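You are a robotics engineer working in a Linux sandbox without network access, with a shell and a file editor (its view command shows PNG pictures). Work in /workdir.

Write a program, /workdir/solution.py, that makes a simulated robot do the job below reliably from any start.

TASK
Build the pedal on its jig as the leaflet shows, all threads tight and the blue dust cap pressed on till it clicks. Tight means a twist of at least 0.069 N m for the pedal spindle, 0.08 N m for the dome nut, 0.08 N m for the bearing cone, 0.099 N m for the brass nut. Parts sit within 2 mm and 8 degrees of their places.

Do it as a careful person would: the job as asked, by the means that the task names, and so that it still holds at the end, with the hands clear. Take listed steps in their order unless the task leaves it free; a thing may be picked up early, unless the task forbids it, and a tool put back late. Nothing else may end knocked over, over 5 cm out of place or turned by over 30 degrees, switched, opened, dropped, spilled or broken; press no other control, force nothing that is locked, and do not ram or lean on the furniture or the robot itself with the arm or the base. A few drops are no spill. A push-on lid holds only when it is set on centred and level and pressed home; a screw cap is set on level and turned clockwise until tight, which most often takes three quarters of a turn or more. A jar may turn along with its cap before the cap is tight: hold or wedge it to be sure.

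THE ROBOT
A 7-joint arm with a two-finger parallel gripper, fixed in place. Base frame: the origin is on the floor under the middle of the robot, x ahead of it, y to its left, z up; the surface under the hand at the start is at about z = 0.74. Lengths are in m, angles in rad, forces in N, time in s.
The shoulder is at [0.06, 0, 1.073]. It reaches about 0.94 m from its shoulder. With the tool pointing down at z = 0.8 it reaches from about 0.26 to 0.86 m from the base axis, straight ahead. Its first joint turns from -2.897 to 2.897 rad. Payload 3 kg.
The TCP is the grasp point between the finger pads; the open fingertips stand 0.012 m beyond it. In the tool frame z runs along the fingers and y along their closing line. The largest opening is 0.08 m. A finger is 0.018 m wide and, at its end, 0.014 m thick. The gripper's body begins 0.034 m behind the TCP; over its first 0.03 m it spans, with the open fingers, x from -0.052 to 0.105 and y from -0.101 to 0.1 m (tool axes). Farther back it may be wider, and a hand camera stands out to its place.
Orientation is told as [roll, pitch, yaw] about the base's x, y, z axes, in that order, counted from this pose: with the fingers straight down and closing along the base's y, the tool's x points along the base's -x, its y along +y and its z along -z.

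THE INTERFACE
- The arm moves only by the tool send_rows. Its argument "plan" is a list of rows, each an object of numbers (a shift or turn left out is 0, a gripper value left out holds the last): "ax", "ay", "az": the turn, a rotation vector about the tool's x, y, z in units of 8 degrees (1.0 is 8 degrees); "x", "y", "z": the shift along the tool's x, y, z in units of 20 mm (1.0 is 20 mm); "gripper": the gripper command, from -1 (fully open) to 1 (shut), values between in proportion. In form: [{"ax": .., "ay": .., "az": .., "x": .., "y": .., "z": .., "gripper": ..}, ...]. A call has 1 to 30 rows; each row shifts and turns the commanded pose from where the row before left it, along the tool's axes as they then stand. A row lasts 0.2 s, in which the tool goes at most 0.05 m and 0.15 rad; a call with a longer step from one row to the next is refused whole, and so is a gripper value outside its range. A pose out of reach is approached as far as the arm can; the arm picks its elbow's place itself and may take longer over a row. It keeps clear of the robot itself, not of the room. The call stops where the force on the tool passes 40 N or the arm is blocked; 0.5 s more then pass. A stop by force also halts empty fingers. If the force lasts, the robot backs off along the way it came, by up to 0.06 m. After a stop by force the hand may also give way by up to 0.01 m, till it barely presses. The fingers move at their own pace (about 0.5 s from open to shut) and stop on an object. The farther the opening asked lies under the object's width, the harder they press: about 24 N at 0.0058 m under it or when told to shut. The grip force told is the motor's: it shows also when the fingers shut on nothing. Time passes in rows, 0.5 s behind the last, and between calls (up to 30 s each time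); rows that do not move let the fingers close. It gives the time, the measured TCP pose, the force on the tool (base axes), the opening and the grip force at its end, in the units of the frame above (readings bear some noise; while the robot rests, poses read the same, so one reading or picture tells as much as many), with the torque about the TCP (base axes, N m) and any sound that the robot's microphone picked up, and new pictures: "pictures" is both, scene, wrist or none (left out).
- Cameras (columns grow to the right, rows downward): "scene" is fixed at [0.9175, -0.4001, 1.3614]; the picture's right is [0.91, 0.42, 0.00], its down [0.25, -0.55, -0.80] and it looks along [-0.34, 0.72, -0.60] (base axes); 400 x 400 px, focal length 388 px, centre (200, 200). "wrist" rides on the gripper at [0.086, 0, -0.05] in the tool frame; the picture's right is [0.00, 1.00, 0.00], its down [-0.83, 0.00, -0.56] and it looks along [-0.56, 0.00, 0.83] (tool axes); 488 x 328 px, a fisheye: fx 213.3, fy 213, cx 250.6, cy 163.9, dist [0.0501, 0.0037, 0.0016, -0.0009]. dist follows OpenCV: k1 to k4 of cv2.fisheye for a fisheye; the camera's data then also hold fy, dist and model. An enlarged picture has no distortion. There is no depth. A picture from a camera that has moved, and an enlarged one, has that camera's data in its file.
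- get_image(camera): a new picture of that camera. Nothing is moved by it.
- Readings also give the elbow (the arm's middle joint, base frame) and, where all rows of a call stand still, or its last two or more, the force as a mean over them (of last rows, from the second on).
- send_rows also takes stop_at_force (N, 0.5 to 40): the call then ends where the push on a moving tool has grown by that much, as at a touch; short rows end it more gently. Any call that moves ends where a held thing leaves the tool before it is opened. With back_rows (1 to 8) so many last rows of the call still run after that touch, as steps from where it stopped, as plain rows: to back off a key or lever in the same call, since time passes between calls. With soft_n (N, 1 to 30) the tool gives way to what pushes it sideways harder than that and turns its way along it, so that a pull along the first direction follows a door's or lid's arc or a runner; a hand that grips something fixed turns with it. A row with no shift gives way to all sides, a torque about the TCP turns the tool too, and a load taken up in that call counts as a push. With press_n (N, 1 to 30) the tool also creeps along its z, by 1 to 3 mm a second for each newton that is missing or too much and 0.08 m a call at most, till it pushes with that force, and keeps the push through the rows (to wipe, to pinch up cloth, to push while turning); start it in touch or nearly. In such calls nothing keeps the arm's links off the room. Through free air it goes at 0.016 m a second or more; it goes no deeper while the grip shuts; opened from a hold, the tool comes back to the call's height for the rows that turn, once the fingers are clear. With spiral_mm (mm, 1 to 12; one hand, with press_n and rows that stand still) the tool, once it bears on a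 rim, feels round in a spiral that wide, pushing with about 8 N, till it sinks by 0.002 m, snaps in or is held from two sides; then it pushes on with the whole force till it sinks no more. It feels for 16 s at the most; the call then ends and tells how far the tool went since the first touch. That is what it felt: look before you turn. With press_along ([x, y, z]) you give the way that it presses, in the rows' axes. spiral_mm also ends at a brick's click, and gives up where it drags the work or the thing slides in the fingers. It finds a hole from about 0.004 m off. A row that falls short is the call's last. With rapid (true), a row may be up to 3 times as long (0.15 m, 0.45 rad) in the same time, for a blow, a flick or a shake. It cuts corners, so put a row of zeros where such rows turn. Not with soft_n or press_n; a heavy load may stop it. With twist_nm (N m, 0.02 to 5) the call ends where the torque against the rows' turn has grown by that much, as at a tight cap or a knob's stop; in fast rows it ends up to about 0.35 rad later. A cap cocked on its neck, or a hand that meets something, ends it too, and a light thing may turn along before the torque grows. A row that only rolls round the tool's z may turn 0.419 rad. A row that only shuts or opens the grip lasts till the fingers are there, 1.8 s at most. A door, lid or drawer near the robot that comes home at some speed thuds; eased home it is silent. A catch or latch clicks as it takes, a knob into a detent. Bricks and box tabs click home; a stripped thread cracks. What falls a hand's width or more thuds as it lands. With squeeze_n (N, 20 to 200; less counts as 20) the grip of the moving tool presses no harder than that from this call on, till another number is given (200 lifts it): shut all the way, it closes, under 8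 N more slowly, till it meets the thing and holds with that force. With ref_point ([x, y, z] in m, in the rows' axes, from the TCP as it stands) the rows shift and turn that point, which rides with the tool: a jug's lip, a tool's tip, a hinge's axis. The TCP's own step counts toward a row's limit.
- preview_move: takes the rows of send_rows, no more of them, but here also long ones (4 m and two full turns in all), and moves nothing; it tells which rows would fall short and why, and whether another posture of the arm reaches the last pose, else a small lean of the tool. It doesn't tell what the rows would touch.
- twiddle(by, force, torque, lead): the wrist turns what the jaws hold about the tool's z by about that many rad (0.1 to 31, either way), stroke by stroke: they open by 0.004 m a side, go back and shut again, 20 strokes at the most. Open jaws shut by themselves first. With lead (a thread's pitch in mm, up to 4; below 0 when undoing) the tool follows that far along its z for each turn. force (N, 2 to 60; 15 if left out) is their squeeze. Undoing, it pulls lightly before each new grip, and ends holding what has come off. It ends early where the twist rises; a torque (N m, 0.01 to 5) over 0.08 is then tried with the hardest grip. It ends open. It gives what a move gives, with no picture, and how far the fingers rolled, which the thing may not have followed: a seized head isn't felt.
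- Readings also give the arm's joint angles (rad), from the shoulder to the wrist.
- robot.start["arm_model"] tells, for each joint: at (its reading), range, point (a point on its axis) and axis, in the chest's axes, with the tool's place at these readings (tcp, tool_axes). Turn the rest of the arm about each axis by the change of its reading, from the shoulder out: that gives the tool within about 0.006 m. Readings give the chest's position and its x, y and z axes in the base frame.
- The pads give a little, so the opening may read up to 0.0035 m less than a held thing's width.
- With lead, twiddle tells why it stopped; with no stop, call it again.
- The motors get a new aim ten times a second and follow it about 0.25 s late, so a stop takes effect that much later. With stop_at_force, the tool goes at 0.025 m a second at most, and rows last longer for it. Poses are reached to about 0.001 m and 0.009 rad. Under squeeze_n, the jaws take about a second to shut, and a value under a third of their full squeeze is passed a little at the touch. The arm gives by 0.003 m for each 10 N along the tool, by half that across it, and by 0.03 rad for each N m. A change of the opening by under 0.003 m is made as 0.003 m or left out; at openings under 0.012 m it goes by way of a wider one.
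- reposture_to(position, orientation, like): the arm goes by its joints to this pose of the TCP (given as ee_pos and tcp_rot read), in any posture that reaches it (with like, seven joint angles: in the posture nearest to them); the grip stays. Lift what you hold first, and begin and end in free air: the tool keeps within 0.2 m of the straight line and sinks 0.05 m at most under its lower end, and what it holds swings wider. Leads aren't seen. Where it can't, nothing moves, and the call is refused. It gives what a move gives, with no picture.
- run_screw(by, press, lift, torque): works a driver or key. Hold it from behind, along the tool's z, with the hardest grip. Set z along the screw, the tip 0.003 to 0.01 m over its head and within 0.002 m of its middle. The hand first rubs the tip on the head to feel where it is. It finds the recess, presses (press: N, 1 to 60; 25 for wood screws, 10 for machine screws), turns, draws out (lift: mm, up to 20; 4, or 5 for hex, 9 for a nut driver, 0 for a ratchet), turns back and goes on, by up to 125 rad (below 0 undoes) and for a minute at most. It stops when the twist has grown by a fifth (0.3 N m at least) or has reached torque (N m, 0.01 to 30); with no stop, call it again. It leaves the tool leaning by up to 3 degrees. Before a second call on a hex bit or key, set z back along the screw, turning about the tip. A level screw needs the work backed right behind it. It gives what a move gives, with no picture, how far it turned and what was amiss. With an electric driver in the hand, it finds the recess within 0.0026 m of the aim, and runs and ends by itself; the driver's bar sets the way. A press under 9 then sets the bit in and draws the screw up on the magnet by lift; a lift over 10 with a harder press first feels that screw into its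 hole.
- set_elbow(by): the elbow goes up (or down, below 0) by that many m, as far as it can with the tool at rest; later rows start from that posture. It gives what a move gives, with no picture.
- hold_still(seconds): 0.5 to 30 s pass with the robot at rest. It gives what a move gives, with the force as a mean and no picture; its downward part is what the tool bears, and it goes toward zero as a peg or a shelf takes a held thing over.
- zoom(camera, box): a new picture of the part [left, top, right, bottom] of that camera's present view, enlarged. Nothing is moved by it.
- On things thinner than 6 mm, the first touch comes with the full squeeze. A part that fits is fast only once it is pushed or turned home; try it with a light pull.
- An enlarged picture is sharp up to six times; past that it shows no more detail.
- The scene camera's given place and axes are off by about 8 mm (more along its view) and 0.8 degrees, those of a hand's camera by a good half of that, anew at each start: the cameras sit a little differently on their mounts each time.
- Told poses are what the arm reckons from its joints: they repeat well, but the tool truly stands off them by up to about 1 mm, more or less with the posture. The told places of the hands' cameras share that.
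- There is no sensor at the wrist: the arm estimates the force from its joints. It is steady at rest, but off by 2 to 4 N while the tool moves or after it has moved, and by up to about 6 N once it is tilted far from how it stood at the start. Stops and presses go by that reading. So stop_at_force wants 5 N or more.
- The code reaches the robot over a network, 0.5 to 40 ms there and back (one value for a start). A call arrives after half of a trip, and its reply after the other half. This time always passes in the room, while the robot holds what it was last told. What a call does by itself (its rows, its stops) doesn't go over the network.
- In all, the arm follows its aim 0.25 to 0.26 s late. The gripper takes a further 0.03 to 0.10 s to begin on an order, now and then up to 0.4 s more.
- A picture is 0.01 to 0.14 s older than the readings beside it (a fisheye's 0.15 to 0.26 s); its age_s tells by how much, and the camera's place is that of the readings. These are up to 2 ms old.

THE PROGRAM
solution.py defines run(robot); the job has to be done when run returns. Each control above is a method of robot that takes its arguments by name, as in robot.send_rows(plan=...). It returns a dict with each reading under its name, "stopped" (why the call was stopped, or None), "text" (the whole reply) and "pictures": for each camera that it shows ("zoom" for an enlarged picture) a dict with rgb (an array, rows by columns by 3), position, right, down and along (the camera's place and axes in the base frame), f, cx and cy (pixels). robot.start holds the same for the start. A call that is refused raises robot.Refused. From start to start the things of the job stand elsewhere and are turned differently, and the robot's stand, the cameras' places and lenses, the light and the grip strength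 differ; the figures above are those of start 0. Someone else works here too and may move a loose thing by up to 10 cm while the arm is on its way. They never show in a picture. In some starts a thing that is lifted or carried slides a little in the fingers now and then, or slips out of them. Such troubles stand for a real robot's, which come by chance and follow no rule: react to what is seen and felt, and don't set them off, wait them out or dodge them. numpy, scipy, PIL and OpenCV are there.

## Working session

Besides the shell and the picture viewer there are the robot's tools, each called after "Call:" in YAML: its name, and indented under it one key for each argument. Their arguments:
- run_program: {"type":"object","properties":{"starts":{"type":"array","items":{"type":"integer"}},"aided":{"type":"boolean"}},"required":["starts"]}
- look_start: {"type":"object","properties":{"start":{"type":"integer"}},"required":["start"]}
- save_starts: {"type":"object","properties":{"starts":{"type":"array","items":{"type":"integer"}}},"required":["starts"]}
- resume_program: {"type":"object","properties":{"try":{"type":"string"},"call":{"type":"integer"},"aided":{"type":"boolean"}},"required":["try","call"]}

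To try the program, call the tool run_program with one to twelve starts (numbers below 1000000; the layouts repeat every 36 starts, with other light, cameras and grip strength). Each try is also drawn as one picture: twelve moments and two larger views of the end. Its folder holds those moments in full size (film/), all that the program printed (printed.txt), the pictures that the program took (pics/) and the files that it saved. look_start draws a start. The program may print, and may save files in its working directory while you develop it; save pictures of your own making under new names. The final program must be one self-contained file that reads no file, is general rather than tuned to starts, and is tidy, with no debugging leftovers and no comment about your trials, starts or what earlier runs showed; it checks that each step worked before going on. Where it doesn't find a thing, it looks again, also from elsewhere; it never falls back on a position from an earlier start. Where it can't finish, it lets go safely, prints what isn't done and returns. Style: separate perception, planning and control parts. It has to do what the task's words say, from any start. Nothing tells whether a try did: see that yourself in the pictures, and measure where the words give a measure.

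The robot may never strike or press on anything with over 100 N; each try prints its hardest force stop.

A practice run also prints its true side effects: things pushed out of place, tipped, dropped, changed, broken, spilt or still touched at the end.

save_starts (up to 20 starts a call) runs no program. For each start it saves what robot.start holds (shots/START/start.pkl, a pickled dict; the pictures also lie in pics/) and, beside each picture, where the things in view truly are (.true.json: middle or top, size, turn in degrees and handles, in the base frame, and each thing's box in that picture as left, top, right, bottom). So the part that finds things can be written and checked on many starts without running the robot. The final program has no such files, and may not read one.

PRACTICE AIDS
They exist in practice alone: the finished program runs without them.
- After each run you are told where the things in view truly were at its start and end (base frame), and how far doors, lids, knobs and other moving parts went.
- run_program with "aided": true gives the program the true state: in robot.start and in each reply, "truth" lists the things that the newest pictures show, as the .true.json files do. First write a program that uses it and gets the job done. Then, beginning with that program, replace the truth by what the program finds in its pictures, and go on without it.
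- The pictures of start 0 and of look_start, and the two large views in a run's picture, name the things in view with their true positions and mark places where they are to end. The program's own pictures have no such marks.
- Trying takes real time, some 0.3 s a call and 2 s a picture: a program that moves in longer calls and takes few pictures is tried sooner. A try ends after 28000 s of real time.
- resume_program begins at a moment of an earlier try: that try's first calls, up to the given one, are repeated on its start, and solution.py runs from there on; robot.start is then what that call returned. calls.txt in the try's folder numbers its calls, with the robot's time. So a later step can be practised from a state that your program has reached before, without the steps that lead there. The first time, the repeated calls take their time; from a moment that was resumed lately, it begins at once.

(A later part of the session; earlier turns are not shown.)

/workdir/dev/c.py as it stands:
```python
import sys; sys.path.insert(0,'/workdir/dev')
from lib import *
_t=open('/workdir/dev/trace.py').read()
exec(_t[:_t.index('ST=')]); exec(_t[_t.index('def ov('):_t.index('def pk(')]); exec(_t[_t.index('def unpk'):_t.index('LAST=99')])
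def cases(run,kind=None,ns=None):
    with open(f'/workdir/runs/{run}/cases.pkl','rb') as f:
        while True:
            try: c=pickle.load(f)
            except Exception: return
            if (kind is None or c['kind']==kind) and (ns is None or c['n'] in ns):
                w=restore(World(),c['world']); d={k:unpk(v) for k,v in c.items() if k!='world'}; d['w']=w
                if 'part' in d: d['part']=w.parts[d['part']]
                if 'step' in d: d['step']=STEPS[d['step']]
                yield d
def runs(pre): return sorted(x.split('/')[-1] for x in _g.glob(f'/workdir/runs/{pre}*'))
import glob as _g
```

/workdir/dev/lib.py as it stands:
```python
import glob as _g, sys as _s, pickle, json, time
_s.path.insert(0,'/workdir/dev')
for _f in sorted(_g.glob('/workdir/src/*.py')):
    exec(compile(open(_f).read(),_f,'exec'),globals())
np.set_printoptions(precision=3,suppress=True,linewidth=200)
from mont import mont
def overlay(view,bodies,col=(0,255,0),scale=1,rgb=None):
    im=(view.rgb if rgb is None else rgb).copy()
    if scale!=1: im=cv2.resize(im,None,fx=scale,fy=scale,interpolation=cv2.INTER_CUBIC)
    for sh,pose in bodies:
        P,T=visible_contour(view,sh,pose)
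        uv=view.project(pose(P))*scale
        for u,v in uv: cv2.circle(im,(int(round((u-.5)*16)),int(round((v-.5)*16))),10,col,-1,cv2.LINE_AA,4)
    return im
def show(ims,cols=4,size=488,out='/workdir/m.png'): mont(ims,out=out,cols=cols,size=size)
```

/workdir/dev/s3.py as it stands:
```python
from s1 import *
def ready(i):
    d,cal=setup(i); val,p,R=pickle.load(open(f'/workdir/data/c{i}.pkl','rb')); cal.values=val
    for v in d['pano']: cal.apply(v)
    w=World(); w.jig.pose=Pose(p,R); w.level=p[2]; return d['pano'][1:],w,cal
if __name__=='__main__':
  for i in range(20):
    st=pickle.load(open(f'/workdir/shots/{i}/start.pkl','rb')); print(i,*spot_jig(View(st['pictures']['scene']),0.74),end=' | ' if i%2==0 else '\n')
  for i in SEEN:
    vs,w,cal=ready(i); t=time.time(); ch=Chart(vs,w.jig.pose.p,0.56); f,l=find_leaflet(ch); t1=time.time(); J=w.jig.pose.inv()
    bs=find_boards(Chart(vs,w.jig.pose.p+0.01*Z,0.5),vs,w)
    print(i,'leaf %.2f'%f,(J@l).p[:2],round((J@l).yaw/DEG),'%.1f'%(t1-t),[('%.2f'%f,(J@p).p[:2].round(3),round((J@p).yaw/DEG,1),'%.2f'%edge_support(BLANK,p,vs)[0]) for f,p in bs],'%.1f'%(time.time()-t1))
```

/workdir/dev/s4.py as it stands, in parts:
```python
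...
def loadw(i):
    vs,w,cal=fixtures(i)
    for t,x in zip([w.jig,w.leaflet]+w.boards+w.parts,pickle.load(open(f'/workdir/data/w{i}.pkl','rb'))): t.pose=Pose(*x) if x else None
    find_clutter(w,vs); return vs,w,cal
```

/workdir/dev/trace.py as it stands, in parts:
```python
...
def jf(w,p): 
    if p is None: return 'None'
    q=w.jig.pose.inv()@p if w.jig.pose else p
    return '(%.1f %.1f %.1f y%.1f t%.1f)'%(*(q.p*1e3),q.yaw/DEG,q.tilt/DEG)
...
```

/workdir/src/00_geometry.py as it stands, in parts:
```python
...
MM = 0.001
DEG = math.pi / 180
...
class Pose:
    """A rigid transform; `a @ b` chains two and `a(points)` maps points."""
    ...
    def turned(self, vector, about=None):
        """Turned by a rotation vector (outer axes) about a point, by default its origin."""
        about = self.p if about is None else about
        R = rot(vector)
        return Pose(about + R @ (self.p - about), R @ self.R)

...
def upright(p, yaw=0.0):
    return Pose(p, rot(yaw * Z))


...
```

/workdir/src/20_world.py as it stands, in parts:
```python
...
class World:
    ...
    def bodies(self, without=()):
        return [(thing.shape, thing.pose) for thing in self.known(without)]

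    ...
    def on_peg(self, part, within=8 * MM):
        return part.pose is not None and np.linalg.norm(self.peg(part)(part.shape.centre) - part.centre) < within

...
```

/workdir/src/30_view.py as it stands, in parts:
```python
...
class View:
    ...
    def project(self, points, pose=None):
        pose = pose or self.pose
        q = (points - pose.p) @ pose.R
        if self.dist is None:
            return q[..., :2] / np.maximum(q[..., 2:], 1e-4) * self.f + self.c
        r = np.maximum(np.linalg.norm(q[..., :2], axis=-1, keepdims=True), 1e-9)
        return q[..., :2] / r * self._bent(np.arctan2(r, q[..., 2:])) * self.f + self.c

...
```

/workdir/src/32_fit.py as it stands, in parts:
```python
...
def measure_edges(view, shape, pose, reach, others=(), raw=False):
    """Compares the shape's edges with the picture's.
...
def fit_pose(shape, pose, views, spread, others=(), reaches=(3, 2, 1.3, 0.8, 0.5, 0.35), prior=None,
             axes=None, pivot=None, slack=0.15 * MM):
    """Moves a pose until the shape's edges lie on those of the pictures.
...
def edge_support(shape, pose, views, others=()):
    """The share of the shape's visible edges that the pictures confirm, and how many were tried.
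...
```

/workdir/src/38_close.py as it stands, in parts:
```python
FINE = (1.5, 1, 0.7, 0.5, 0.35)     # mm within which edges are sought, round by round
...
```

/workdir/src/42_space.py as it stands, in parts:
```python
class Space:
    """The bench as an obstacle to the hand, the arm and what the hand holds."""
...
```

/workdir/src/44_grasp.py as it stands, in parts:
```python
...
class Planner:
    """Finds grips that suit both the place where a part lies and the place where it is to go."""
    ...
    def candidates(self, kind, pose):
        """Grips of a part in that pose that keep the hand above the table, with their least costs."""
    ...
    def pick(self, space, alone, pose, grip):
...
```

```bash
cd /workdir; for r in 54 36 89 37 38; do echo "--- $r"; sed -n '/== STEP 5 /,/== STEP 12 /p' runs/028_start$r/log.txt | grep -E "STEP|seat #|line #|TROUBLE" | cut -c10-100 | awk '{printf "%s\n",$0}' | sed 's/ real.*//; s/ t0.0//g; s/ exp.*//' | head -42; done | cut -c1-90 | head -150
```

```text
--- 54
== STEP 5 block
 seat #33 s0.94 (32.0 -0.4 146.1 y-0.0) was (30.2 -0.5 146.1 y0.1)
 line #34 block s0.70 (30.4 -0.6 66.6 y-0.9 t0.5)
== STEP 6 block
 seat #38 s0.96 (-30.1 -0.3 146.1 y179.8) was (-28.0 -0.3 146.1 y180.0)
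 line #39 block s0.76 (-30.7 -1.5 67.2 y-179.5 t0.1)
== STEP 7 reflector
 seat #43 s0.66 (42.5 0.5 137.0 y1.1) was (44.4 -0.7 137.0 y-0.9)
 seat #45 s0.69 (42.6 0.4 137.0 y1.1) was (42.5 0.5 137.0 y1.1)
 seat #47 s0.50 (48.4 0.5 137.0 y1.2) was (42.6 0.4 137.0 y1.1)
 seat #49 s0.50 (45.1 -1.2 137.0 y0.4) was (42.6 0.4 137.0 y1.1)
 seat #51 s0.45 (45.1 -0.7 137.0 y-1.2) was (45.1 -1.2 137.0 y0.4)
 line #52 reflector s0.55 (42.1 0.0 77.0 y4.9 t2.0)
== STEP 8 reflector
 seat #56 s0.77 (-44.5 0.7 137.0 y178.3) was (-44.2 -1.5 137.0 y-179.5)
 seat #58 s0.71 (-44.4 0.8 137.0 y178.2) was (-44.5 0.7 137.0 y178.3)
 line #59 reflector s0.66 (-44.2 1.6 77.0 y176.9 t0.6)
== STEP 9 cup plate
 seat #63 s0.00 (-0.1 -0.4 163.3 y-0.2) was (-0.1 -0.4 163.3 y-0.2)
 line #64 cup plate s0.71 (0.2 0.0 137.0 y-0.3 t0.1)
== STEP 10 dome nut
 seat #68 s0.71 (29.5 -0.3 146.1 y-0.2) was (29.9 -0.5 146.1 y-0.2)
 line #69 dome nut s0.82 (29.5 -0.5 145.2 y35.1 t0.3)
 line #70 dome nut s0.42 (29.5 -0.3 142.1 y34.8)
 line #71 dome nut s0.74 (30.1 -0.3 140.6 y34.2 t0.1)
 line #72 dome nut s0.37 (29.6 -0.4 140.2 y34.3 t0.1)
 line #73 dome nut s0.72 (29.5 -0.5 139.0 y39.2 t0.2)
== STEP 11 dome nut
 seat #77 s0.61 (-30.0 1.8 146.1 y-0.2) was (-30.5 -0.1 146.1 y-0.2)
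 line #78 dome nut s0.82 (-30.0 1.8 145.2 y35.2 t0.1)
 line #79 dome nut s0.79 (-30.0 1.8 142.1 y33.8 t0.1)
 line #80 dome nut s0.78 (-30.0 1.9 140.6 y34.1 t0.1)
 line #81 dome nut s0.69 (-30.1 1.9 140.2 y34.8)
 line #82 dome nut s0.76 (-30.1 1.8 140.0 y33.8 t0.4)
== STEP 12 cage
--- 36
== STEP 5 block
 seat #37 s0.96 (30.3 0.2 146.1 y-0.2) was (29.6 -0.1 146.1 y-0.2)
 line #38 block s0.72 (30.9 1.3 67.2 y0.6 t0.6)
== STEP 6 block
 seat #42 s0.96 (-29.6 -0.0 146.1 y-179.5) was (-29.7 0.4 146.1 y179.8)
 line #43 block s0.74 (-30.6 -1.5 67.2 y-179.1 t0.6)
== STEP 7 reflector
 seat #47 s0.74 (43.2 0.9 137.0 y1.1) was (44.5 0.8 137.0 y0.6)
 seat #49 s0.63 (43.3 1.1 137.0 y1.0) was (43.2 0.9 137.0 y1.1)
 seat #51 s0.74 (43.1 0.9 137.0 y1.0) was (43.2 0.9 137.0 y1.1)
 seat #53 s0.62 (43.2 1.1 137.0 y0.5) was (43.1 0.9 137.0 y1.0)
 seat #55 s0.77 (43.4 1.0 137.0 y0.5) was (43.2 1.1 137.0 y0.5)
 seat #57 s0.73 (43.1 0.9 137.0 y0.6) was (43.4 1.0 137.0 y0.5)
 line #58 reflector s0.65 (43.6 0.2 77.0 y1.3 t1.1)
== STEP 8 reflector
 seat #62 s0.76 (-43.8 -0.6 137.0 y-179.3) was (-44.2 -1.0 137.0 y-179.1)
 seat #64 s0.72 (-44.2 -0.6 137.0 y-178.9) was (-43.8 -0.6 137.0 y-179.3)
 line #65 reflector s0.63 (-46.9 1.1 77.8 y-178.2 t1.5)
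== STEP 9 cup plate
 seat #69 s0.00 (0.4 0.3 163.3 y0.5) was (0.4 0.3 163.3 y0.5)
 line #70 cup plate s0.73 (0.0 0.5 137.0 y0.3 t0.1)
== STEP 10 dome nut
 seat #74 s0.61 (29.8 1.0 146.1 y0.5) was (30.4 0.5 146.1 y0.5)
 line #75 dome nut s0.82 (29.7 0.9 145.5 y34.9 t0.1)
 line #76 dome nut s0.77 (30.3 -0.1 142.1 y34.4 t0.1)
 line #77 dome nut s0.75 (30.2 0.6 140.5 y34.5 t0.2)
 line #78 dome nut s0.68 (29.6 -1.0 139.9 y35.9 t0.4)
== STEP 11 dome nut
 seat #82 s0.60 (-30.1 2.1 146.1 y0.5) was (-30.2 0.5 146.1 y0.5)
 line #83 dome nut s0.82 (-30.1 2.0 145.1 y35.8 t0.1)
 line #84 dome nut s0.82 (-30.2 2.0 142.3 y34.2 t0.1)
 line #85 dome nut s0.67 (-30.8 0.7 139.9 y34.1)
 line #86 dome nut s0.65 (-30.2 1.3 140.0 y14.8 t0.3)
== STEP 12 cage
--- 89
== STEP 5 block
 seat #38 s0.92 (30.1 0.1 146.1 y-0.2) was (29.4 0.2 146.1 y-0.2)
 line #39 block s0.72 (30.7 1.3 67.2 y1.0 t0.4)
== STEP 6 block
 seat #43 s0.95 (-29.7 -0.5 146.1 y-179.0) was (-29.9 0.4 146.1 y179.8)
 line #44 block s0.66 (-29.2 1.1 67.2 y-177.2 t0.2)
== STEP 7 reflector
 seat #48 s0.76 (43.5 0.0 137.0 y-0.7) was (43.7 1.3 137.0 y1.0)
 seat #50 s0.71 (43.2 0.1 137.0 y-0.8) was (43.5 0.0 137.0 y-0.7)
 seat #52 s0.62 (43.1 0.0 137.0 y-0.8) was (43.2 0.1 137.0 y-0.8)
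 line #53 reflector s0.70 (42.9 0.2 77.0 y-1.1)
== STEP 8 reflector
 seat #57 s0.83 (-43.3 0.9 137.0 y-179.9) was (-42.7 0.3 137.0 y-177.2)
 seat #59 s0.72 (-43.4 0.9 137.0 y-178.6) was (-43.3 0.9 137.0 y-179.9)
 line #60 reflector s0.67 (-42.0 0.3 77.0 y-178.5 t1.6)
== STEP 9 cup plate
 seat #64 s0.00 (0.3 0.1 163.3 y1.0) was (0.3 0.1 163.3 y1.0)
 line #65 cup plate s0.76 (0.1 0.2 137.0 y-0.4)
== STEP 10 dome nut
 seat #69 s0.60 (30.1 0.2 146.1 y1.0) was (30.3 0.6 146.1 y1.0)
 line #70 dome nut s0.80 (30.1 0.1 145.1 y35.2 t0.1)
 line #71 dome nut s0.77 (30.7 -1.0 141.9 y35.5 t0.2)
 line #72 dome nut s0.75 (30.4 -1.0 140.1 y34.2 t0.2)
 line #73 dome nut s0.70 (30.1 0.0 139.1 y35.0 t0.3)
== STEP 11 dome nut
 seat #77 s0.57 (-29.7 1.3 146.1 y1.0) was (-29.9 -0.8 146.1 y1.0)
 line #78 dome nut s0.72 (-29.6 1.4 145.5 y35.6 t0.1)
 line #79 dome nut s0.79 (-29.8 1.4 141.8 y34.4 t0.1)
 line #80 dome nut s0.74 (-29.9 1.8 140.6 y33.9 t0.1)
 line #81 dome nut s0.70 (-29.8 1.4 140.1 y33.5)
 line #82 dome nut s0.76 (-29.7 1.2 139.7 y-18.8 t0.1)
== STEP 12 cage
--- 37
== STEP 5 block
 seat #39 s0.93 (28.5 -0.3 146.1 y0.1) was (29.4 -0.2 146.1 y0.1)
 line #40 block s0.73 (29.9 -0.2 67.2 y0.4 t0.6)
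== STEP 6 block
 seat #44 s0.95 (-31.8 -0.7 146.1 y-179.9) was (-31.5 -0.4 146.1 y-179.9)
 line #45 block s0.65 (-31.1 -0.3 67.2 y-178.8)
== STEP 7 reflector
 seat #49 s0.74 (42.9 -0.5 137.0 y-0.4) was (43.7 -0.7 137.0 y0.4)
 seat #51 s0.71 (42.9 -0.3 137.0 y-0.2) was (42.9 -0.5 137.0 y-0.4)
 line #52 reflector s0.57 (40.7 0.3 77.0 y-7.3 t1.4)
== STEP 8 reflector
 seat #56 s0.79 (-44.5 0.4 137.0 y179.5) was (-44.4 -0.6 137.0 y-178.8)
 seat #58 s0.73 (-44.7 0.2 137.0 y179.5) was (-44.5 0.4 137.0 y179.5)
 line #59 reflector s0.71 (-44.4 0.7 77.0 y-179.9 t0.2)
== STEP 9 cup plate
 seat #63 s0.00 (-1.8 -0.7 163.3 y0.1) was (-1.8 -0.7 163.3 y0.1)
 line #64 cup plate s0.69 (-0.6 -0.1 137.0 y-0.2 t0.1)
== STEP 10 dome nut
 seat #68 s0.59 (31.4 2.6 146.1 y0.1) was (28.2 -0.6 146.1 y0.1)
 line #69 dome nut s0.75 (29.9 0.5 145.5 y35.2 t0.2)
 line #70 dome nut s0.33 (30.3 0.4 141.9 y33.2 t0.2)
 line #71 dome nut s0.33 (30.2 0.3 140.4 y34.1 t0.1)
 line #72 dome nut s0.69 (29.8 -1.0 139.8 y19.0 t0.2)
TROUBLE the dome nut is not in its seat o79.5 F0.1
== STEP 10 dome nut
 seat #77 s0.35 (32.9 4.8 146.1 y0.1) was (31.4 2.6 146.1 y0.1)
 seat #79 s0.51 (36.8 8.3 146.1 y0.1) was (32.9 4.8 146.1 y0.1)
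 seat #81 s0.54 (34.9 10.1 146.1 y-4.4) was (36.8 8.3 146.1 y0.1)
 seat #83 s0.45 (32.5 10.4 146.1 y9.5) was (34.9 10.1 146.1 y-4.4)
TROUBLE the dome nut slipped out of the jaws o0.0 F21.4
== STEP 10 dome nut
 line #84 dome nut s0.23 (28.5 12.8 144.7 y6.5 t12.3)
 line #85 dome nut s0.72 (30.7 -0.6 139.9 y76.8 t0.3)
TROUBLE the arm fell short o10.4 F29.2
TROUBLE stopped in row 8: the force on the tool passed its limit at 60 N (the readings are
TROUBLE the dome nut slipped out of the jaws o0.0 F21.3
== STEP 10 dome nut
 line #89 dome nut s0.47 (32.5 10.4 139.3 y68.7 t0.1)
TROUBLE the arm fell short o17.8 F1.1
== STEP 10 dome nut
TROUBLE the arm fell short o17.8 F1.4
== STEP 10 dome nut
--- 38
== STEP 5 block
 seat #52 s0.91 (31.7 0.5 146.1 y1.6) was (30.2 0.1 146.1 y-0.2)
```

```bash
cd /workdir; grep -n -B4 -A3 REFUSED runs/028_start39/log.txt | cut -c1-230 | head -24; grep -n -B3 -A2 REFUSED runs/028_start41/log.txt | cut -c1-230 | head -12; grep -n reposture runs/028_start41/calls.txt | tail -4 | cut -c1-330; tail -3 runs/028_start41/calls.txt | cut -c1-300; sed -n '/^def find_on_peg/,$p' src/36_bench.py
```

```text
35- 296 152  plan fitting seal c9.9 w28 pad[-4  8] pick f-29 l-50 o38 > f-180 l-50 z58 o34 2.9s
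36- 306 158  conf #15 s0.94 alone 0.87/191 flat (-250.4 -129.6 24.2 y59.9 t0.2) d [ 0.1  0.1 -0.1]
37- 310 162  align 4 [0.4 0.4 0.2] 0.3deg
38- 315 166  took o27.3/28.2 F18 off [-0.5  0.  -0.6]
39: 320 169 REFUSED reposture_to it found no way there; nothing moved
40- 329 174  hold #16 s0.82 d [ 0.05  0.02 -0.08] [-0.1  0.2 -0.1] o27.3
41- 332 175  release (179.1 -180.3 4.0 y-23.0 t14.9)
42- 334 177 == STEP 1 seal real 363 cpu 31
13-  93  80  conf #6 s0.70 alone 0.65/608 flat (-10.7 -149.4 17.7 y45.8 t100.4) d [-0.2  0.2 -0.3]
14-  97  84  align 4 [ 0.1 -0.4  0. ] 0.1deg
15- 103  88  took o65.6/65.8 F27 off [-0.1  0.   0.4]
16: 104  90 REFUSED reposture_to it found no way there; nothing moved
17: 105  92 REFUSED reposture_to it found no way there; nothing moved
18: 106  94 REFUSED reposture_to it found no way there; nothing moved
19: 107  96 REFUSED reposture_to it found no way there; nothing moved
20: 108  98 REFUSED reposture_to it found no way there; nothing moved
21- 112  99 END real 165 cpu 21 rss 275
92 107.5 s send_rows
93 108.5 s send_rows
94 112.2 s send_rows
def find_on_peg(world, part, views):
    """The likeness and pose of the best match for a part that stands on its peg."""
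    guesses = [world.peg(part) @ Pose(R=R) for R in attitudes(part.kind, [Z])]
    return search(part.kind, views, guesses, 3 * MM, world.bodies([part]), level=True)


def find_parts(world, views, parts):
    """Looks for each part where it was, or on its peg, and then for the others all over the table."""
    for part in parts:
        last, part.pose = part.pose, None
        score, pose = search(part.kind, views, [last], 3 * MM, world.bodies()) if last else find_on_peg(world, part, views)
        if score > LIKELY and not world.taken(part, pose):
            part.pose = pose
    find_clutter(world, views)
    for part in sorted(parts, key=lambda part: -part.shape.radius):
        if part.pose is None:
            score, pose = seek(part, world, views)
            if score > LIKELY and not world.taken(part, pose):
                part.pose = pose
```

```bash
cd /workdir; cat src/36_bench.py | sed -n '1,150p'; cat dev/s4.py | head -20; cat dev/p1.py
```

```text
class Chart:
    """The colours that some views show on the bench's plane."""

    CELL = 4 * MM

    def __init__(self, views, centre, half):
        line = np.arange(-half, half, self.CELL)
        self.points = centre + np.stack([*np.meshgrid(line, line), np.zeros((len(line),) * 2)], -1)
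        self.seen = np.array([view.colour_at(self.points) for view in views])

    def share(self, *colours):
        """For each cell, the share of its views that show one of the colours."""
        return np.float32(np.isin(self.seen, colours).sum(0) / np.maximum((self.seen != UNSEEN).sum(0), 1))

    def place(self, stencil, yaws, allowed=True):
        """The level pose in which a stencil fits best, and the fit (0 to 1).

        The stencil is a list of colours, each with the polygons (mm) that are to show them.
        """
        half = 2 + int(max(np.hypot(*q) for _, polygons in stencil for p in polygons for q in p) * MM / self.CELL)
        shares, found = [self.share(*colours) for colours, _ in stencil], []
        for yaw in yaws:
            fit = np.float32(allowed)
            for share, (_, polygons) in zip(shares, stencil):
                kernel = np.zeros((2 * half + 1,) * 2, np.float32)
                outlines = [np.array(p) @ rot(yaw * Z)[:2, :2].T * MM / self.CELL + half for p in polygons]
                cv2.fillPoly(kernel, [np.int32(16 * outline) for outline in outlines], 1, shift=4)
                fit = fit * cv2.filter2D(share, -1, kernel / kernel.sum(), borderType=cv2.BORDER_CONSTANT)
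            found.append((fit.max(), upright(self.points[np.unravel_index(fit.argmax(), fit.shape)], yaw)))
        return max(found, key=rating)

    def table(self):
        """The corners of the table's top, as far as it was seen."""
        wood = cv2.morphologyEx(np.uint8(self.share(WOOD, BOARD) > 0), cv2.MORPH_OPEN, np.ones((5, 5), np.uint8))
        _, labels, stats, _ = cv2.connectedComponentsWithStats(wood)
        points = self.points[labels == 1 + stats[1:, cv2.CC_STAT_AREA].argmax()]
        return points[ConvexHull(points[:, :2]).vertices]


def spot_jig(view, level):
    """Roughly where the view shows the jig's teal base with wood around it; None if it does not."""
    chart = Chart([view], np.array([0, 0, level + 0.01]), 1.0)
    stencil = [((TEAL,), [ngon(12, 45)]), ((WOOD, BOARD), [ngon(12, 75), ngon(12, 125)])]
    fit, pose = chart.place(stencil, [0], np.linalg.norm(chart.points[..., :2], axis=-1) < 0.95)
    return fit, pose.p - 0.01 * Z


def find_leaflet(chart, views):
    """The pose at which the leaflet's white lower edge meets the wood, or None."""
    stencil = [((WOOD, BOARD), [rect(-210, 210, -22, -6)]), ((METAL,), [rect(-200, 200, 4, 14)]),
               ((WOOD,), [rect(-240, -220, 0, 12)]), ((WOOD,), [rect(220, 240, 0, 12)])]
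    fit, pose = chart.place(stencil, np.arange(0, 360, 4) * DEG)
    if fit < 0.4:
        return None
    return fit_pose(LEAFLET.shape, pose, views, (10, 10, 0.2, 0.05, 0.05, 3), reaches=(10, 8, 6, 4, 3), pivot=np.zeros(3))


def find_boards(world, views):
    """Places both boards; gives whether they showed clearly."""
    chart = Chart(views, world.jig.pose([0, 0, 0.01]), 0.5)
    stencil = [((BOARD,), [box(168, 228)]), ((WOOD, METAL, BLACK, TEAL), [box(184, 244), box(208, 268)])]
    allowed, outlines = np.ones(chart.points.shape[:2], bool), []
    for _ in world.boards:
        fit, pose = chart.place(stencil, np.arange(0, 180, 3) * DEG, allowed)
        if fit < 0.4:
            return False
        allowed &= np.linalg.norm(chart.points - pose.p, axis=-1) > 0.17
        pose = fit_pose(BLANK, pose.shifted(-0.01 * Z), views, (8, 8, 0.2, 0.05, 0.05, 4), reaches=(7, 5, 3, 2, 1.2))
        outlines.append([pose, pose.turned(math.pi * Z)])

    def merit(board, pose):
        if board.pose is not None:
            return -np.dot(board.pose.gap(pose), (10, 1))
        return sum(np.mean(view.colour_at(pose(part.home[1] + part.shape.core)) == part.kind.colour)
                   for part in world.parts if part.home[0] is board for view in views)

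    choices = [poses for order in (outlines, outlines[::-1]) for poses in itertools.product(*order)]
    for board, pose in zip(world.boards, max(choices, key=lambda poses: sum(map(merit, world.boards, poses)))):
        board.pose = pose
    return True


def find_fixtures(world, views):
    """Places the table, the leaflet and the boards; gives whether all of them showed."""
    chart = Chart(views, world.jig.pose.p, 0.56)
    world.table = chart.table()
    world.leaflet.pose = find_leaflet(chart, views) or world.leaflet.pose
    return find_boards(world, views) and world.leaflet.pose is not None


def blobs(world, view, mask, least):
    """The mask's patches on the table that no known thing explains: outlines (pixels) and areas (m^2)."""
    scale = view.scale(np.array([*view.pose.p[:2], world.level]))
    solids = [(view.pose @ pose)(shape.hull) for shape, pose in view.hand[1:]]
    for thing in world.known():
        pieces = list(map(thing.pose, thing.shape.corners))
        if thing.deck:
            base = pieces.pop(0)
            pieces += [base[[i, (i + 1) % 4, i + 4, (i + 1) % 4 + 4]] for i in range(4)]
        solids += pieces
    on_table = cv2.erode(np.uint8(view.covered([world.table], 0)), np.ones((5, 5), np.uint8))
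    mask = on_table * (mask & ~view.covered(solids, round(3 * MM * scale)))
    mask[view.covered([world.leaflet.pose(LEAFLET.shape.hull)], round(9 * MM * scale))] = 0
    for operation, size in ((cv2.MORPH_CLOSE, 3 * MM), (cv2.MORPH_OPEN, 2.5 * MM)):
        mask = cv2.morphologyEx(mask, operation, np.ones((int(size * scale) | 1,) * 2, np.uint8))
    outlines = cv2.findContours(mask, cv2.RETR_EXTERNAL, cv2.CHAIN_APPROX_NONE)[0]
    found = [(outline[:, 0] + 0.5, cv2.contourArea(outline) / scale ** 2) for outline in outlines]
    return [(outline, area) for outline, area in found if area > least]


def find_clutter(world, views):
    """Takes large unexplained patches for things that are in the hand's way."""
    world.clutter = []
    for view in views:
        for outline, _ in blobs(world, view, np.isin(view.colours, (BRASS, AMBER, RED)), 0.0025):
            corners = view.on_level(outline, world.level + 0.02)[:, :2] / MM
            corners = cv2.approxPolyDP(cv2.convexHull(np.float32(corners)), 4, True)[:, 0]
            if len(corners) > 2:
                shape = Shape(20).prism(corners.tolist(), 0, 50).done()
                world.clutter.append(Thing('clutter', Kind(shape, WOOD), Pose(world.level * Z)))


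def seek(part, world, views):
    """The likeness and pose of the best match for a part among the patches that nothing explains."""
    kind, radius = part.kind, part.shape.radius
    seeds = []
    for view in views:
        for penalty, mask in ((0, view.colours == kind.colour), (0.7, view.busy)):
            for outline, _ in blobs(world, view, mask, min(0.15 * radius ** 2, 60 * MM ** 2)):
                sight = view.rays((outline.min(0) + outline.max(0)) / 2)
                size = np.linalg.norm(np.ptp(view.on_level(outline, world.level + 0.01), axis=0)) / 2
                seeds.append((penalty + abs(math.log(size / radius)), view, sight, abs(size - radius)))
    best, tried = (0, None), []
    for _, view, sight, excess in sorted(seeds, key=rating):
        point = view.pose.p + sight * (world.level + 0.008 - view.pose.p[2]) / sight[2]
        if len(tried) < 10 and best[0] < SURE and all(np.linalg.norm(point - p) > 0.6 * radius for p in tried):
            tried.append(point)
            span = np.clip(excess + 0.2 * radius, 5 * MM, max(radius, 12 * MM))
            found = search(kind, views, resting_poses(kind, view.pose.p, sight, world), span, world.bodies())
            if found[0] > best[0] and world.bears(part, found[1]):
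                best = found
    return best


def find_on_peg(world, part, views):
    """The likeness and pose of the best match for a part that stands on its peg."""
    guesses = [world.peg(part) @ Pose(R=R) for R in attitudes(part.kind, [Z])]
    return search(part.kind, views, guesses, 3 * MM, world.bodies([part]), level=True)
from s3 import *
NAME={'red seal ring':'seal','ball cage':'cage','pedal barrel':'barrel','rubber block':'block','amber reflector':'reflector','cone washer':'washer','pedal spindle':'spindle','bearing cone':'cone','blue dust cap':'cap'}
def err(i,part,pose):
    c=pose(part.shape.centre); T=[t for t in truth(i) if NAME.get(t['name'],t['name'])==part.name]
    if not T: return 'none'
    t=min(T,key=lambda t:np.linalg.norm(c-t['centre'])); return '%s tilt %d/%d'%(np.round((c-t['centre'])*1e3).astype(int),pose.tilt/DEG,t['tilt'])
def fixtures(i):
    vs,w,cal=ready(i); ch=Chart(vs,w.jig.pose.p,0.56); w.table=ch.table(); w.leaflet.pose=find_leaflet(ch,vs); assert find_boards(w,vs); return vs,w,cal
if __name__=='__main__':
  res={}
  for i in SEEN:
    vs,w,cal=fixtures(i); t=time.time(); line=[]
    for k,p in enumerate(w.parts):
        b,at=p.home; G=[b.pose@Pose(at,R) for R in attitudes(p.kind,[Z])]
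        s,pose=search(p.kind,vs,G,3*MM,w.bodies([b])); loc=b.pose.inv()@pose
        res.setdefault((k,p.name),[]).append((s,*((loc(p.shape.centre)-p.shape.centre)*1e3),loc.tilt/DEG,wrap(loc.yaw/DEG,p.kind.period or 1)))
    print(i,'%.1f'%(time.time()-t),end='; ')
  print()
  for k,l in res.items():
    l=np.array(l); print(k,np.round(l[:,0],2),np.round(np.median(l[:,1:],0),1),np.round(l[:,1:].std(0),1))
from s4 import *
import sys
def desc(w,p):
    if p is None: return 'NONE'
    g=p.grip; f=lambda t:'f%d l%d'%(wrap(facing(t)-w.jig.pose.yaw)/DEG,np.sign(-t.R[2,0])*lean_of(t)/DEG)
    return 'c%.1f w%.0f pad%s pick %s o%.0f > %s z%.0f o%.0f'%(p.cost,g.width*1e3,np.round(g.hold(g.contact)[::2]*1e3).astype(int),f(p.pick.tool),p.pick.opening*1e3,f(p.place.tool),w.height(p.place.tool@g.hold),p.place.opening*1e3)
def move(w,pl,part):
    t=time.time(); p=pl.transfer(part); print('   T',part.name,'tilt %d'%(part.pose.tilt/DEG),desc(w,p),'%.1fs'%(time.time()-t))
    if p is None:
        o=pl.obstacle(part)
        return o and move(w,pl,o)
    if p: part.pose=w.settled(part,p.place.tool@p.grip.hold) or p.place.tool@p.grip.hold
    return p
if __name__=='__main__':
 for i in list(map(int,sys.argv[2:])) or SEEN:
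    vs,w,cal=loadw(i); pl=Planner(w,cal.kinematics); print('==',i); T=time.time()
    for p in w.parts:
        s=w.settled(p,p.pose)
        if s and s.gap(p.pose)[1]<(20 if p.shape.radius<0.02 else 6 if p.name=='cup plate' else 3)*DEG: p.pose=s
    for r in range(4):
        t=time.time(); A=pl.awkward(); print('  awkward',[p.name for p in A],'%.1fs'%(time.time()-t))
        if not [p for p in A if move(w,pl,p)]: break
    for k,st in enumerate(STEPS):
        part=w.part_for(st)
        if st.better: t=time.time(); print('   better',desc(w,pl.fitting(part,st.better)),'%.1fs'%(time.time()-t))
        for n in range(3):
            t=time.time(); p=pl.fitting(part,st,EASY); t=time.time()-t
            if p is None or p.cost>float(sys.argv[1]) or t>2: print('  ',k,st.part,'tilt %d'%(part.pose.tilt/DEG),desc(w,p),'%.1fs'%t)
            if p or not move(w,pl,part): break
        part.pose=w.seat(st); w.built.append(part)
    print('   total %.0f s'%(time.time()-T))
```

```bash
cd /workdir; cat > dev/q1.py <<'E'
from c import *
import json
def surv(run):
    for c in cases(run,'survey'): return c
for run in ['028_start38','028_start50']:
    c=surv(run); w=c['w']; print(run,[ (p.name,jf(w,p.pose)) for p in w.parts if not w.on_peg(p)])
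from s4 import loadw
for i in (4,7):
    vs,w,cal=loadw(i); print(i,[ (p.name,jf(w,p.pose)) for p in w.parts if p.name=='dome nut'], w.jig.pose.p, w.jig.pose.yaw/DEG)
E
cd dev; python3 q1.py; cd ..; grep -E "plan|TROUBLE|took|\*|conf" runs/028_start50/log.txt | sed -n '1,40p' | cut -c1-170
```

```text
028_start38 [('rod plate', '(-324.7 32.6 0.0 y71.5 t0.3)'), ('cap', '(298.2 -118.8 7.9 y44.9 t1.6)'), ('block', '(62.6 -176.6 68.9 y-24.1 t179.8)'), ('block', '(3.1 85.9 -1.2 y-122.5 t0.3)'), ('dome nut', '(-47.7 -115.4 -0.7 y52.4 t3.8)'), ('dome nut', '(25.9 2.5 8.4 y104.5 t6.4)')]
028_start50 [('rod plate', '(-280.4 93.7 0.7 y86.0 t0.3)'), ('cap', '(-5.9 -53.2 -1.3 y45.2 t1.7)'), ('block', '(293.0 -183.5 68.5 y-13.9 t179.7)'), ('block', '(-39.5 98.9 -1.2 y25.4 t0.4)'), ('dome nut', '(30.4 109.4 -0.8 y89.7 t4.3)'), ('dome nut', '(260.0 123.7 -1.1 y61.2 t4.6)')]
4 [('dome nut', '(31.0 91.9 -1.2 y118.4 t4.3)'), ('dome nut', '(9.6 23.3 8.3 y49.5 t6.1)')] [0.611 0.386 0.74 ] -44.9275020765594
7 [('dome nut', '(22.3 -4.5 10.4 y-130.7 t6.8)'), ('dome nut', '(265.1 22.5 9.5 y-125.3 t9.0)')] [0.54  0.245 0.74 ] 179.96131172606104
  70  59  plan transfer block c0.2 w25 pad[0 4] pick f165 l0 o35 > f132 l0 z0 o35 2.8s
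  82  64  conf #3 s0.73 alone 0.69/303 flat (293.0 -183.7 -0.2 y-13.7 t0.0) d [ 0.  -1.  -0.8]
  89  70  took o25.0/25.4 F43 off [-0.2  0.   0.1]
 104  82  plan transfer block c0.2 w25 pad[0 4] pick f-154 l0 o35 > f123 l0 z0 o35 0.5s
 113  88  conf #7 s0.81 alone 0.74/303 flat (-39.5 97.7 -0.5 y24.2 t0.1) d [-0.9 -0.4 -0.7]
 120  94  took o24.7/25.4 F43 off [-0.4  0.   0.2]
 138 106  plan transfer dome nut c0.3 w11 pad[0 8] pick f114 l0 o21 > f132 l0 z0 o21 0.3s
 143 109  conf #11 s0.82 alone 0.76/176 flat (31.0 108.6 0.1 y-154.9 t0.2) d [ 0.5 -0.1 -0.2]
 150 115  took o10.3/11.0 F43 off [ 0.2  0.  -0. ]
 169 127  plan transfer dome nut c12.6 w13 pad[ 0 10] pick f-119 l-30 o16 > f10 l-20 z1 o19 0.2s
 179 132  conf #15 s0.81 alone 0.77/211 flat (259.8 123.1 0.5 y-118.9 t0.1) d [ 1.  -0.2 -0.6]
 186 138  took o11.4/12.7 F43 off [-0.9  0.   0.2]
 187 139   * send_rows z120.3 F [-1.0, -0.9, 0.4] o0.0 stopped in row 4: the held thing left the tool; the commanded pose is now the measured one
 187 139 TROUBLE the dome nut slipped out of the jaws o0.0 F33.1
 200 143  plan fitting spindle c1.1 w11 pad[0 4] pick f135 l0 o21 > f-125 l0 z41 o21 0.2s
 204 146  conf #17 s0.68 alone 0.51/312 flat (-203.7 69.3 12.2 y-135.0 t0.1) d [ 0.9 -0.3  0.5]
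 215 154  took o10.4/10.8 F43 off [ 0.8  0.  -0.2]
 224 161   * send_rows z142.3 F [-0.1, -0.2, 1.4] o10.3 stopped in row 6: the force on the tool changed by as much as was asked; the commanded pose now lies on the ro
 324 198   * twiddle z134.1 F [-2.5, -1.3, 1.2] o18.9 fingers rolled: 1.92 | strokes: 2
 334 200   * twiddle z135.2 F [-2.3, -0.5, 2.0] o18.6 fingers rolled: 1.92 | strokes: 2
 345 202   * twiddle z135.2 F [-0.1, -0.3, 1.2] o18.6 fingers rolled: 1.92 | strokes: 2
 363 204   * twiddle z134.9 F [-0.7, -0.5, 1.2] o18.6 fingers rolled: 0.96 | strokes: 2 | stopped: the twist at the wrist rose to the torque asked for
 381 216  plan fitting seal c9.7 w28 pad[-4  8] pick f-179 l-50 o38 > f-180 l-50 z58 o34 1.6s
 388 219  conf #25 s0.90 alone 0.85/202 flat (-304.9 -75.5 24.1 y-90.1 t0.1) d [-0.   0.1  0.1]
 397 227  took o27.4/28.2 F17 off [-0.2  0.  -0.4]
 448 266  plan fitting cage c2.3 w22 pad[0 4] pick f-119 l0 o32 > f-180 l0 z128 o32 0.3s
 454 269  conf #32 s0.87 alone 0.85/146 flat (-252.9 -105.5 22.4 y-29.2 t0.5) d [ 0.6  0.8 -1. ]
 461 275  took o21.3/21.6 F16 off [0.7 0.  0.4]
 488 293  plan fitting rod plate c0.6 w66 pad[0 8] pick f176 l0 o76 > f90 l0 z60 o76 0.1s
 498 299  conf #37 s0.90 alone 0.92/588 flat (-280.5 94.0 -0.0 y-94.0 t0.1) d [-0.2  0.   0.1]
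 508 307  took o65.7/65.8 F43 off [0.1 0.  0.1]
 540 328  plan fitting barrel c1.6 w17 pad[0 4] pick f119 l0 o27 > f-180 l0 z70 o27 0.7s
 546 331  conf #42 s0.77 alone 0.85/186 flat (-129.6 26.0 10.2 y-150.0 t0.1) d [ 0.   0.1 -0. ]
 554 337  took o16.3/17.0 F43 off [ 0.8  0.  -0.3]
 585 358  plan fitting block c0.4 w25 pad[0 4] pick f131 l0 o35 > f-179 l0 z72 o35 0.2s
 594 364  conf #47 s0.79 alone 0.62/303 flat (-62.7 -117.7 -0.3 y-48.0 t0.2) d [ 0.2 -0.3  0.4]
 604 373  took o25.0/25.4 F43 off [-0.1  0.   0.7]
 616 382   * send_rows z184.6 F [-1.9, -1.2, 0.6] o25.0 stopped in row 15: the force on the tool changed by as much as was asked; the commanded pose now lies on the r
 626 390   * send_rows z179.5 F [-3.7, 0.7, 2.3] o25.0 stopped in row 19: the force on the tool changed by as much as was asked; the commanded pose now lies on the r
 638 401   * send_rows z183.2 F [-1.6, 0.2, 0.6] o25.0 stopped in row 16: the force on the tool changed by as much as was asked; the commanded pose now lies on the r
```

```bash
cd /workdir; cat > dev/q2.py <<'E'
from s4 import *
vs,w,cal=loadw(4); pl=Planner(w,cal.kinematics)
nut=[p for p in w.parts if p.name=='dome nut'][1]
for p in w.parts:
    if p is not nut and not w.on_peg(p): p.pose=None
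space=pl.space([nut]); t=time.time()
for y in range(32,-1,-4):
    row=''
    for x in range(-52,53,4):
        if np.hypot(x,y)<22.5 or np.hypot(x-36,y-17.1)<9 or np.hypot(abs(x)-48.8,y-28.9)<11: row+='  # '; continue
        nut.pose=w.jig.pose@upright(np.array([x,y,10])*MM,np.arctan2(y,x))
        alone=Space(w,pl.kinematics,[(nut.shape,nut.pose)]); best=99
        for c,pose,g in sorted(pl.candidates(nut.kind,nut.pose),key=rating):
            if c+g.cost*0>best: break
            s=pl.pick(space,alone,pose,g)
            if s: best=min(best,s.cost+g.cost)
        row+='%3d '%best if best<99 else '  . '
    print('%3d'%y,row,flush=True)
print(time.time()-t)
E
cd dev; timeout 550 python3 q2.py
```

```text
 32   #   #   #   #   1   1   1   1   2   2   2   3   3   3   4   4   5   5   6   8   .   .   .   #   #   #   # 
 28   #   #   #   #   1   1   1   2   2   3   3   3   4   4   7   6   .   .   .   .   .   .   .   #   #   #   # 
 24   #   #   #   #   1   1   2   2   2   4   4   4   4   5   7   .   .   .   .   .   .   #   #   #   #   #   # 
 20   #   #   #   1   1   1   2   2   4   4   5   #   #   #   #   #   .   .   .   .   #   #   #   #   #   #   # 
 16   5   4   1   1   1   2   2   2   3   4   #   #   #   #   #   #   #   .   .   .   #   #   #   #   #   .   . 
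 12   5   1   1   1   1   2   2   2   4   #   #   #   #   #   #   #   #   #   .   .   .   #   #   #   .   .   . 
  8   3   1   1   1   1   2   2   2   #   #   #   #   #   #   #   #   #   #   #   .   .   .   .   .   .   .   . 
  4   1   1   1   1   1   2   2   3   #   #   #   #   #   #   #   #   #   #   #   .   .   .   .   .   .   .   . 
  0   3   2   3   2   2   2   2   4   #   #   #   #   #   #   #   #   #   #   #   .   .   .   .   .   .   .   . 
23.888098001480103
```

```bash
cd /workdir; cat > dev/q3.py <<'E'
from c import *
def hits(shape,pose,views,others):
    H=[]
    for view in views:
        f=measure_edges(view,shape,pose,0.8*MM,others)
        if f:
            _,ways,offset,trust,pixel=f
            H.append(np.minimum(1,2.5*trust)*np.exp(-0.5*(offset/max(0.3*MM,0.7*pixel))**2))
    return np.concatenate(H)
for run in runs('028')+runs('025'):
  for c in cases(run):
    if c['kind'] in('examine','line') and c['part'].name=='block':
        w,p,vs=c['w'],c['part'],c['views']; others=w.bodies([p]); out=c['out']; sh=p.shape
        mid=(sh.low+sh.high)/2; row=[]
        for ax in (0*X,X,Y,Z):
            q=out@Pose().turned(math.pi*ax,mid)
            q=fit_pose(sh,q,vs,(1,1,0.5,0.3,0.3,2),others,FINE[1:])
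            h=hits(sh,q,vs,others); s,n=edge_support(sh,q,vs,others)
            row.append('%.2f/%d/%4.0f'%(s,n,(h-0.4).sum()))
        print(run[-7:],c['kind'][:4],c['n'],len(vs),'t%3.0f'%(out.tilt/DEG),' '.join(row))
E
cd dev; timeout 550 python3 q3.py | cut -c1-100; grep -n "def visible_contour" -A22 ../src/30_view.py
```

```text
start36 exam 2 1 t  0 0.79/313/ 118 0.74/306/ 102 0.73/219/  75 0.63/238/  63
start36 exam 5 1 t  0 0.84/320/ 133 0.75/306/ 101 0.68/219/  72 0.60/238/  61
start36 exam 34 1 t  0 0.85/320/ 135 0.77/306/ 106 0.68/219/  70 0.58/238/  54
start36 line 38 2 t  1 0.61/626/ 118 0.59/584/ 129 0.58/448/ 110 0.54/470/  97
start36 exam 39 1 t  0 0.82/248/  99 0.77/227/  81 0.59/311/  52 0.53/328/  41
start36 line 43 2 t  1 0.69/635/ 148 0.62/589/ 126 0.59/448/ 114 0.56/461/ 100
start37 exam 2 1 t 90 0.85/265/ 125 0.78/281/ 116 0.55/366/  79 0.58/352/  85
start37 exam 3 2 t 90 0.66/547/ 157 0.65/547/ 154 0.50/718/ 103 0.50/719/ 108
start37 exam 7 1 t  0 0.73/285/ 106 0.69/266/  92 0.55/353/  64 0.53/367/  55
start37 exam 36 1 t  0 0.74/285/ 111 0.72/266/ 101 0.57/353/  72 0.53/367/  63
start37 line 40 2 t  1 0.64/633/ 124 0.55/589/  71 0.58/445/  89 0.54/471/  76
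start37 exam 41 1 t  0 0.80/367/ 130 0.73/353/ 105 0.75/266/ 102 0.67/285/  92
start37 line 45 2 t  0 0.64/595/ 131 0.60/565/ 107 0.63/408/ 110 0.59/433/ 103
start38 exam 2 1 t180 0.81/266/ 118 0.86/285/ 136 0.63/367/  97 0.65/353/ 100
start38 exam 6 1 t 90 0.29/315/ -14 0.30/291/ -10 0.34/225/   3 0.32/244/  -4
start38 exam 7 2 t 90 0.30/558/ -48 0.26/533/ -45 0.21/376/ -55 0.20/398/ -64
start38 exam 9 1 t 90 0.81/284/ 123 0.79/266/ 110 0.65/353/  84 0.61/367/  81
start38 exam 12 1 t  0 0.81/285/ 119 0.76/266/ 101 0.61/353/  78 0.61/367/  80
start38 exam 49 1 t  0 0.83/367/ 143 0.79/353/ 124 0.78/266/ 111 0.71/285/ 100
start38 line 53 2 t  0 0.79/644/ 224 0.73/614/ 181 0.61/448/  95 0.56/471/  81
start38 exam 54 1 t  0 0.83/285/ 123 0.83/266/ 112 0.67/353/  97 0.65/367/  94
start38 line 60 2 t  0 0.78/646/ 214 0.66/614/ 132 0.66/416/ 124 0.63/439/ 113
start48 exam 2 1 t  0 0.73/285/ 108 0.69/266/  93 0.59/353/  80 0.57/367/  79
start48 exam 6 1 t  0 0.78/285/ 114 0.74/266/  98 0.60/353/  75 0.59/367/  74
start48 exam 38 1 t  0 0.85/367/ 151 0.79/352/ 127 0.78/266/ 104 0.71/285/  94
start48 line 44 2 t  1 0.79/648/ 233 0.71/614/ 173 0.57/450/  82 0.52/431/  56
start48 exam 45 1 t  0 0.82/367/ 140 0.78/353/ 120 0.76/266/ 106 0.71/285/ 102
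start48 line 49 2 t  0 0.79/681/ 237 0.75/633/ 190 0.61/418/  83 0.60/470/ 102
start50 exam 2 1 t  0 0.71/285/ 103 0.71/266/  97 0.55/353/  68 0.50/367/  57
start50 exam 5 1 t  0 0.82/367/ 137 0.74/352/ 106 0.69/266/  79 0.62/285/  66
start50 exam 6 1 t  0 0.63/367/  92 0.60/353/  81 0.65/266/  86 0.61/285/  79
start50 exam 9 1 t  0 0.75/367/ 120 0.68/353/  89 0.60/266/  69 0.54/285/  57
start50 exam 46 1 t  0 0.84/367/ 146 0.76/352/ 116 0.72/266/  88 0.64/285/  76
start50 line 56 2 t  0 0.71/592/ 163 0.62/559/ 112 0.57/401/  93 0.51/426/  77
start50 exam 57 1 t  0 0.78/367/ 132 0.70/353/ 100 0.62/266/  70 0.56/285/  62
start50 line 61 2 t  1 0.66/627/ 147 0.61/584/ 104 0.56/443/  71 0.52/449/  53
start54 exam 30 1 t  0 0.76/242/  78 0.71/220/  60 0.48/301/  15 0.48/321/  11
start54 line 34 2 t  1 0.74/642/ 189 0.58/604/ 102 0.56/449/  95 0.53/472/  85
start54 exam 35 1 t  0 0.80/367/ 128 0.70/352/  94 0.66/266/  72 0.58/285/  58
start54 line 39 2 t  0 0.79/677/ 226 0.71/631/ 170 0.64/475/ 104 0.57/489/  76
start55 exam 33 1 t  0 0.88/321/ 150 0.83/300/ 126 0.73/220/  71 0.65/243/  60
start55 line 37 2 t  1 0.68/636/ 186 0.64/591/ 148 0.62/457/ 131 0.58/471/ 112
start55 exam 38 1 t  0 0.71/285/ 104 0.72/266/ 100 0.57/353/  71 0.53/367/  63
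start55 line 42 2 t  0 0.75/533/ 153 0.69/491/ 111 0.60/492/  90 0.54/520/  75
start89 exam 35 1 t  0 0.77/367/ 127 0.69/353/  95 0.60/266/  64 0.54/285/  51
start89 line 39 2 t  0 0.63/602/ 116 0.59/572/  93 0.61/482/ 125 0.59/491/ 114
start89 exam 40 1 t  0 0.79/367/ 127 0.70/353/  95 0.66/266/  74 0.56/285/  57
start89 line 44 2 t  0 0.62/540/ 111 0.61/478/ 102 0.56/513/  82 0.51/586/  76
_start0 exam 2 1 t  0 0.77/291/  97 0.71/275/  75 0.65/189/  65 0.59/208/  53
_start0 exam 3 2 t  0 0.72/552/ 153 0.67/517/ 128 0.56/481/  92 0.49/519/  76
_start0 exam 6 1 t  0 0.77/367/ 120 0.67/353/  87 0.65/266/  76 0.59/285/  69
_start0 exam 36 1 t  0 0.77/367/ 120 0.67/353/  87 0.66/266/  81 0.59/285/  70
_start0 line 40 1 t  1 0.55/294/  55 0.55/281/  48 0.57/199/  48 0.54/223/  42
_start0 exam 41 1 t  0 0.81/326/ 132 0.77/307/ 113 0.72/225/  71 0.64/245/  61
_start0 exam 42 2 t  0 0.60/577/ 106 0.54/539/  70 0.52/540/  39 0.47/532/  30
_start0 line 46 1 t  0 0.57/295/  58 0.53/280/  37 0.58/198/  34 0.49/221/  28
_start1 exam 2 1 t 90 0.84/266/ 123 0.79/282/ 118 0.59/367/  84 0.61/352/  86
_start1 exam 3 2 t 90 0.73/548/ 203 0.71/548/ 197 0.56/720/ 147 0.58/719/ 159
_start1 exam 6 1 t  0 0.73/285/ 106 0.69/266/  92 0.59/353/  83 0.57/367/  77
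_start1 exam 36 1 t  0 0.81/367/ 134 0.74/353/ 107 0.77/266/ 107 0.69/285/  94
_start1 line 40 1 t  0 0.66/294/  57 0.57/282/  48 0.63/198/  56 0.59/224/  42
_start1 exam 41 1 t  0 0.81/367/ 137 0.74/353/ 114 0.77/266/ 108 0.71/285/ 100
_start1 line 45 1 t  0 0.70/294/  70 0.63/282/  51 0.63/198/  38 0.58/221/  31
start12 exam 2 1 t  0 0.75/285/ 112 0.72/266/  97 0.57/353/  70 0.54/367/  62
start12 exam 5 1 t  0 0.74/286/ 110 0.70/266/  94 0.54/354/  67 0.53/367/  63
start14 exam 2 1 t  0 0.71/285/ 104 0.73/266/ 102 0.58/353/  80 0.54/367/  71
start14 exam 5 1 t  0 0.78/367/ 131 0.72/354/ 105 0.71/266/  87 0.64/285/  74
start14 exam 72 1 t  0 0.70/320/  93 0.67/306/  83 0.72/219/  77 0.65/238/  70
start14 line 76 1 t  0 0.69/282/  67 0.64/265/  54 0.62/190/  35 0.60/214/  37
start14 exam 77 1 t  0 0.81/367/ 140 0.74/354/ 109 0.74/266/  92 0.66/285/  79
start14 line 81 1 t  1 0.60/292/  64 0.57/280/  46 0.62/198/  54 0.59/221/  51
start14 line 82 2 t  0 0.66/587/ 131 0.58/576/  96 0.55/419/  74 0.52/468/  65
start19 exam 46 1 t  0 0.77/367/ 123 0.69/354/  92 0.68/266/  96 0.63/285/  88
start19 line 50 1 t  1 0.66/293/  75 0.58/281/  53 0.66/198/  55 0.60/219/  47
start19 exam 51 1 t  0 0.88/285/ 131 0.84/266/ 116 0.61/354/  77 0.59/367/  75
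start19 exam 52 2 t  0 0.68/527/ 164 0.65/486/ 137 0.52/654/  93 0.49/688/  81
start19 line 56 1 t  0 0.72/288/  71 0.54/273/  42 0.66/198/  54 0.58/223/  35
_start2 exam 69 1 t  0 0.79/367/ 129 0.74/353/ 106 0.72/266/  86 0.67/285/  80
_start2 line 73 1 t  1 0.62/294/  59 0.60/282/  55 0.66/198/  66 0.62/222/  64
_start2 line 74 2 t  0 0.64/611/ 122 0.61/578/ 117 0.59/419/  98 0.56/467/  91
_start2 exam 75 1 t  0 0.77/285/ 108 0.73/266/  93 0.59/353/  67 0.56/367/  64
_start2 line 79 1 t  2 0.76/156/  65 0.68/137/  50 0.66/146/  52 0.61/177/  53
_start2 line 80 2 t  0 0.65/395/  98 0.59/347/  69 0.50/436/  53 0.50/476/  61
136:def visible_contour(view, shape, pose, others=(), most=500):
137-    """Points and tangents (shape's frame) of the shape's edges that show in the view."""
138-    eye = pose.inv()(view.pose.p)
139-    points, tangents = shape.contour(eye)
140-    keep = np.flatnonzero(view.inside(view.project(pose(points))))
141-    keep = keep[::1 + len(keep) // (2 * most)]
142-    keep = keep[~shape.hides(points[keep], eye)]
143-    keep = keep[~view.hidden(pose(points[keep]), others)]
144-    return points[keep], tangents[keep]
145-
146-
147-def image_normals(view, points, tangents):
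148-    pixels = view.project(points)
149-    run = unit(view.project(points + 1e-4 * tangents) - pixels)
150-    return pixels, np.stack([-run[:, 1], run[:, 0]], 1)
151-
152-
153-def find_edges(view, pixels, normals, reach):
154-    """Offset along each normal to the best edge within `reach` pixels, and that edge's strength."""
155-    step = max(0.5, reach / 14)
156-    offsets = np.arange(-round(reach / step) - 3, round(reach / step) + 4) * step
157-    lines = pixels[:, None] + offsets[None, :, None] * normals[:, None]
158-    run = np.stack([normals[:, 1], -normals[:, 0]], 1)[:, None]
```

```bash
cd /workdir; cat > dev/q4.py <<'E'
from c import *
ims=[]
for run,n in [('028_start38',2),('028_start55',38),('028_start50',6),('028_start37',2),('028_start38',6)]:
    c=next(cases(run,'examine',[n])); v=c['views'][0]; p=c['part']
    px=v.project(c['out'](p.shape.hull)); lo=np.maximum(px.min(0)-15,0).astype(int); hi=(px.max(0)+15).astype(int)
    im=v.rgb[lo[1]:hi[1],lo[0]:hi[0]]; im=(255*(im/255.)**0.6).astype(np.uint8)
    ims.append(cv2.resize(im,(int(380*im.shape[1]/im.shape[0]),380)))
cv2.imwrite('/workdir/m.png',np.hstack(ims)[...,::-1]); print(np.hstack(ims).shape)
E
cd dev; python3 q4.py
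```

```text
(380, 1475, 3)
```

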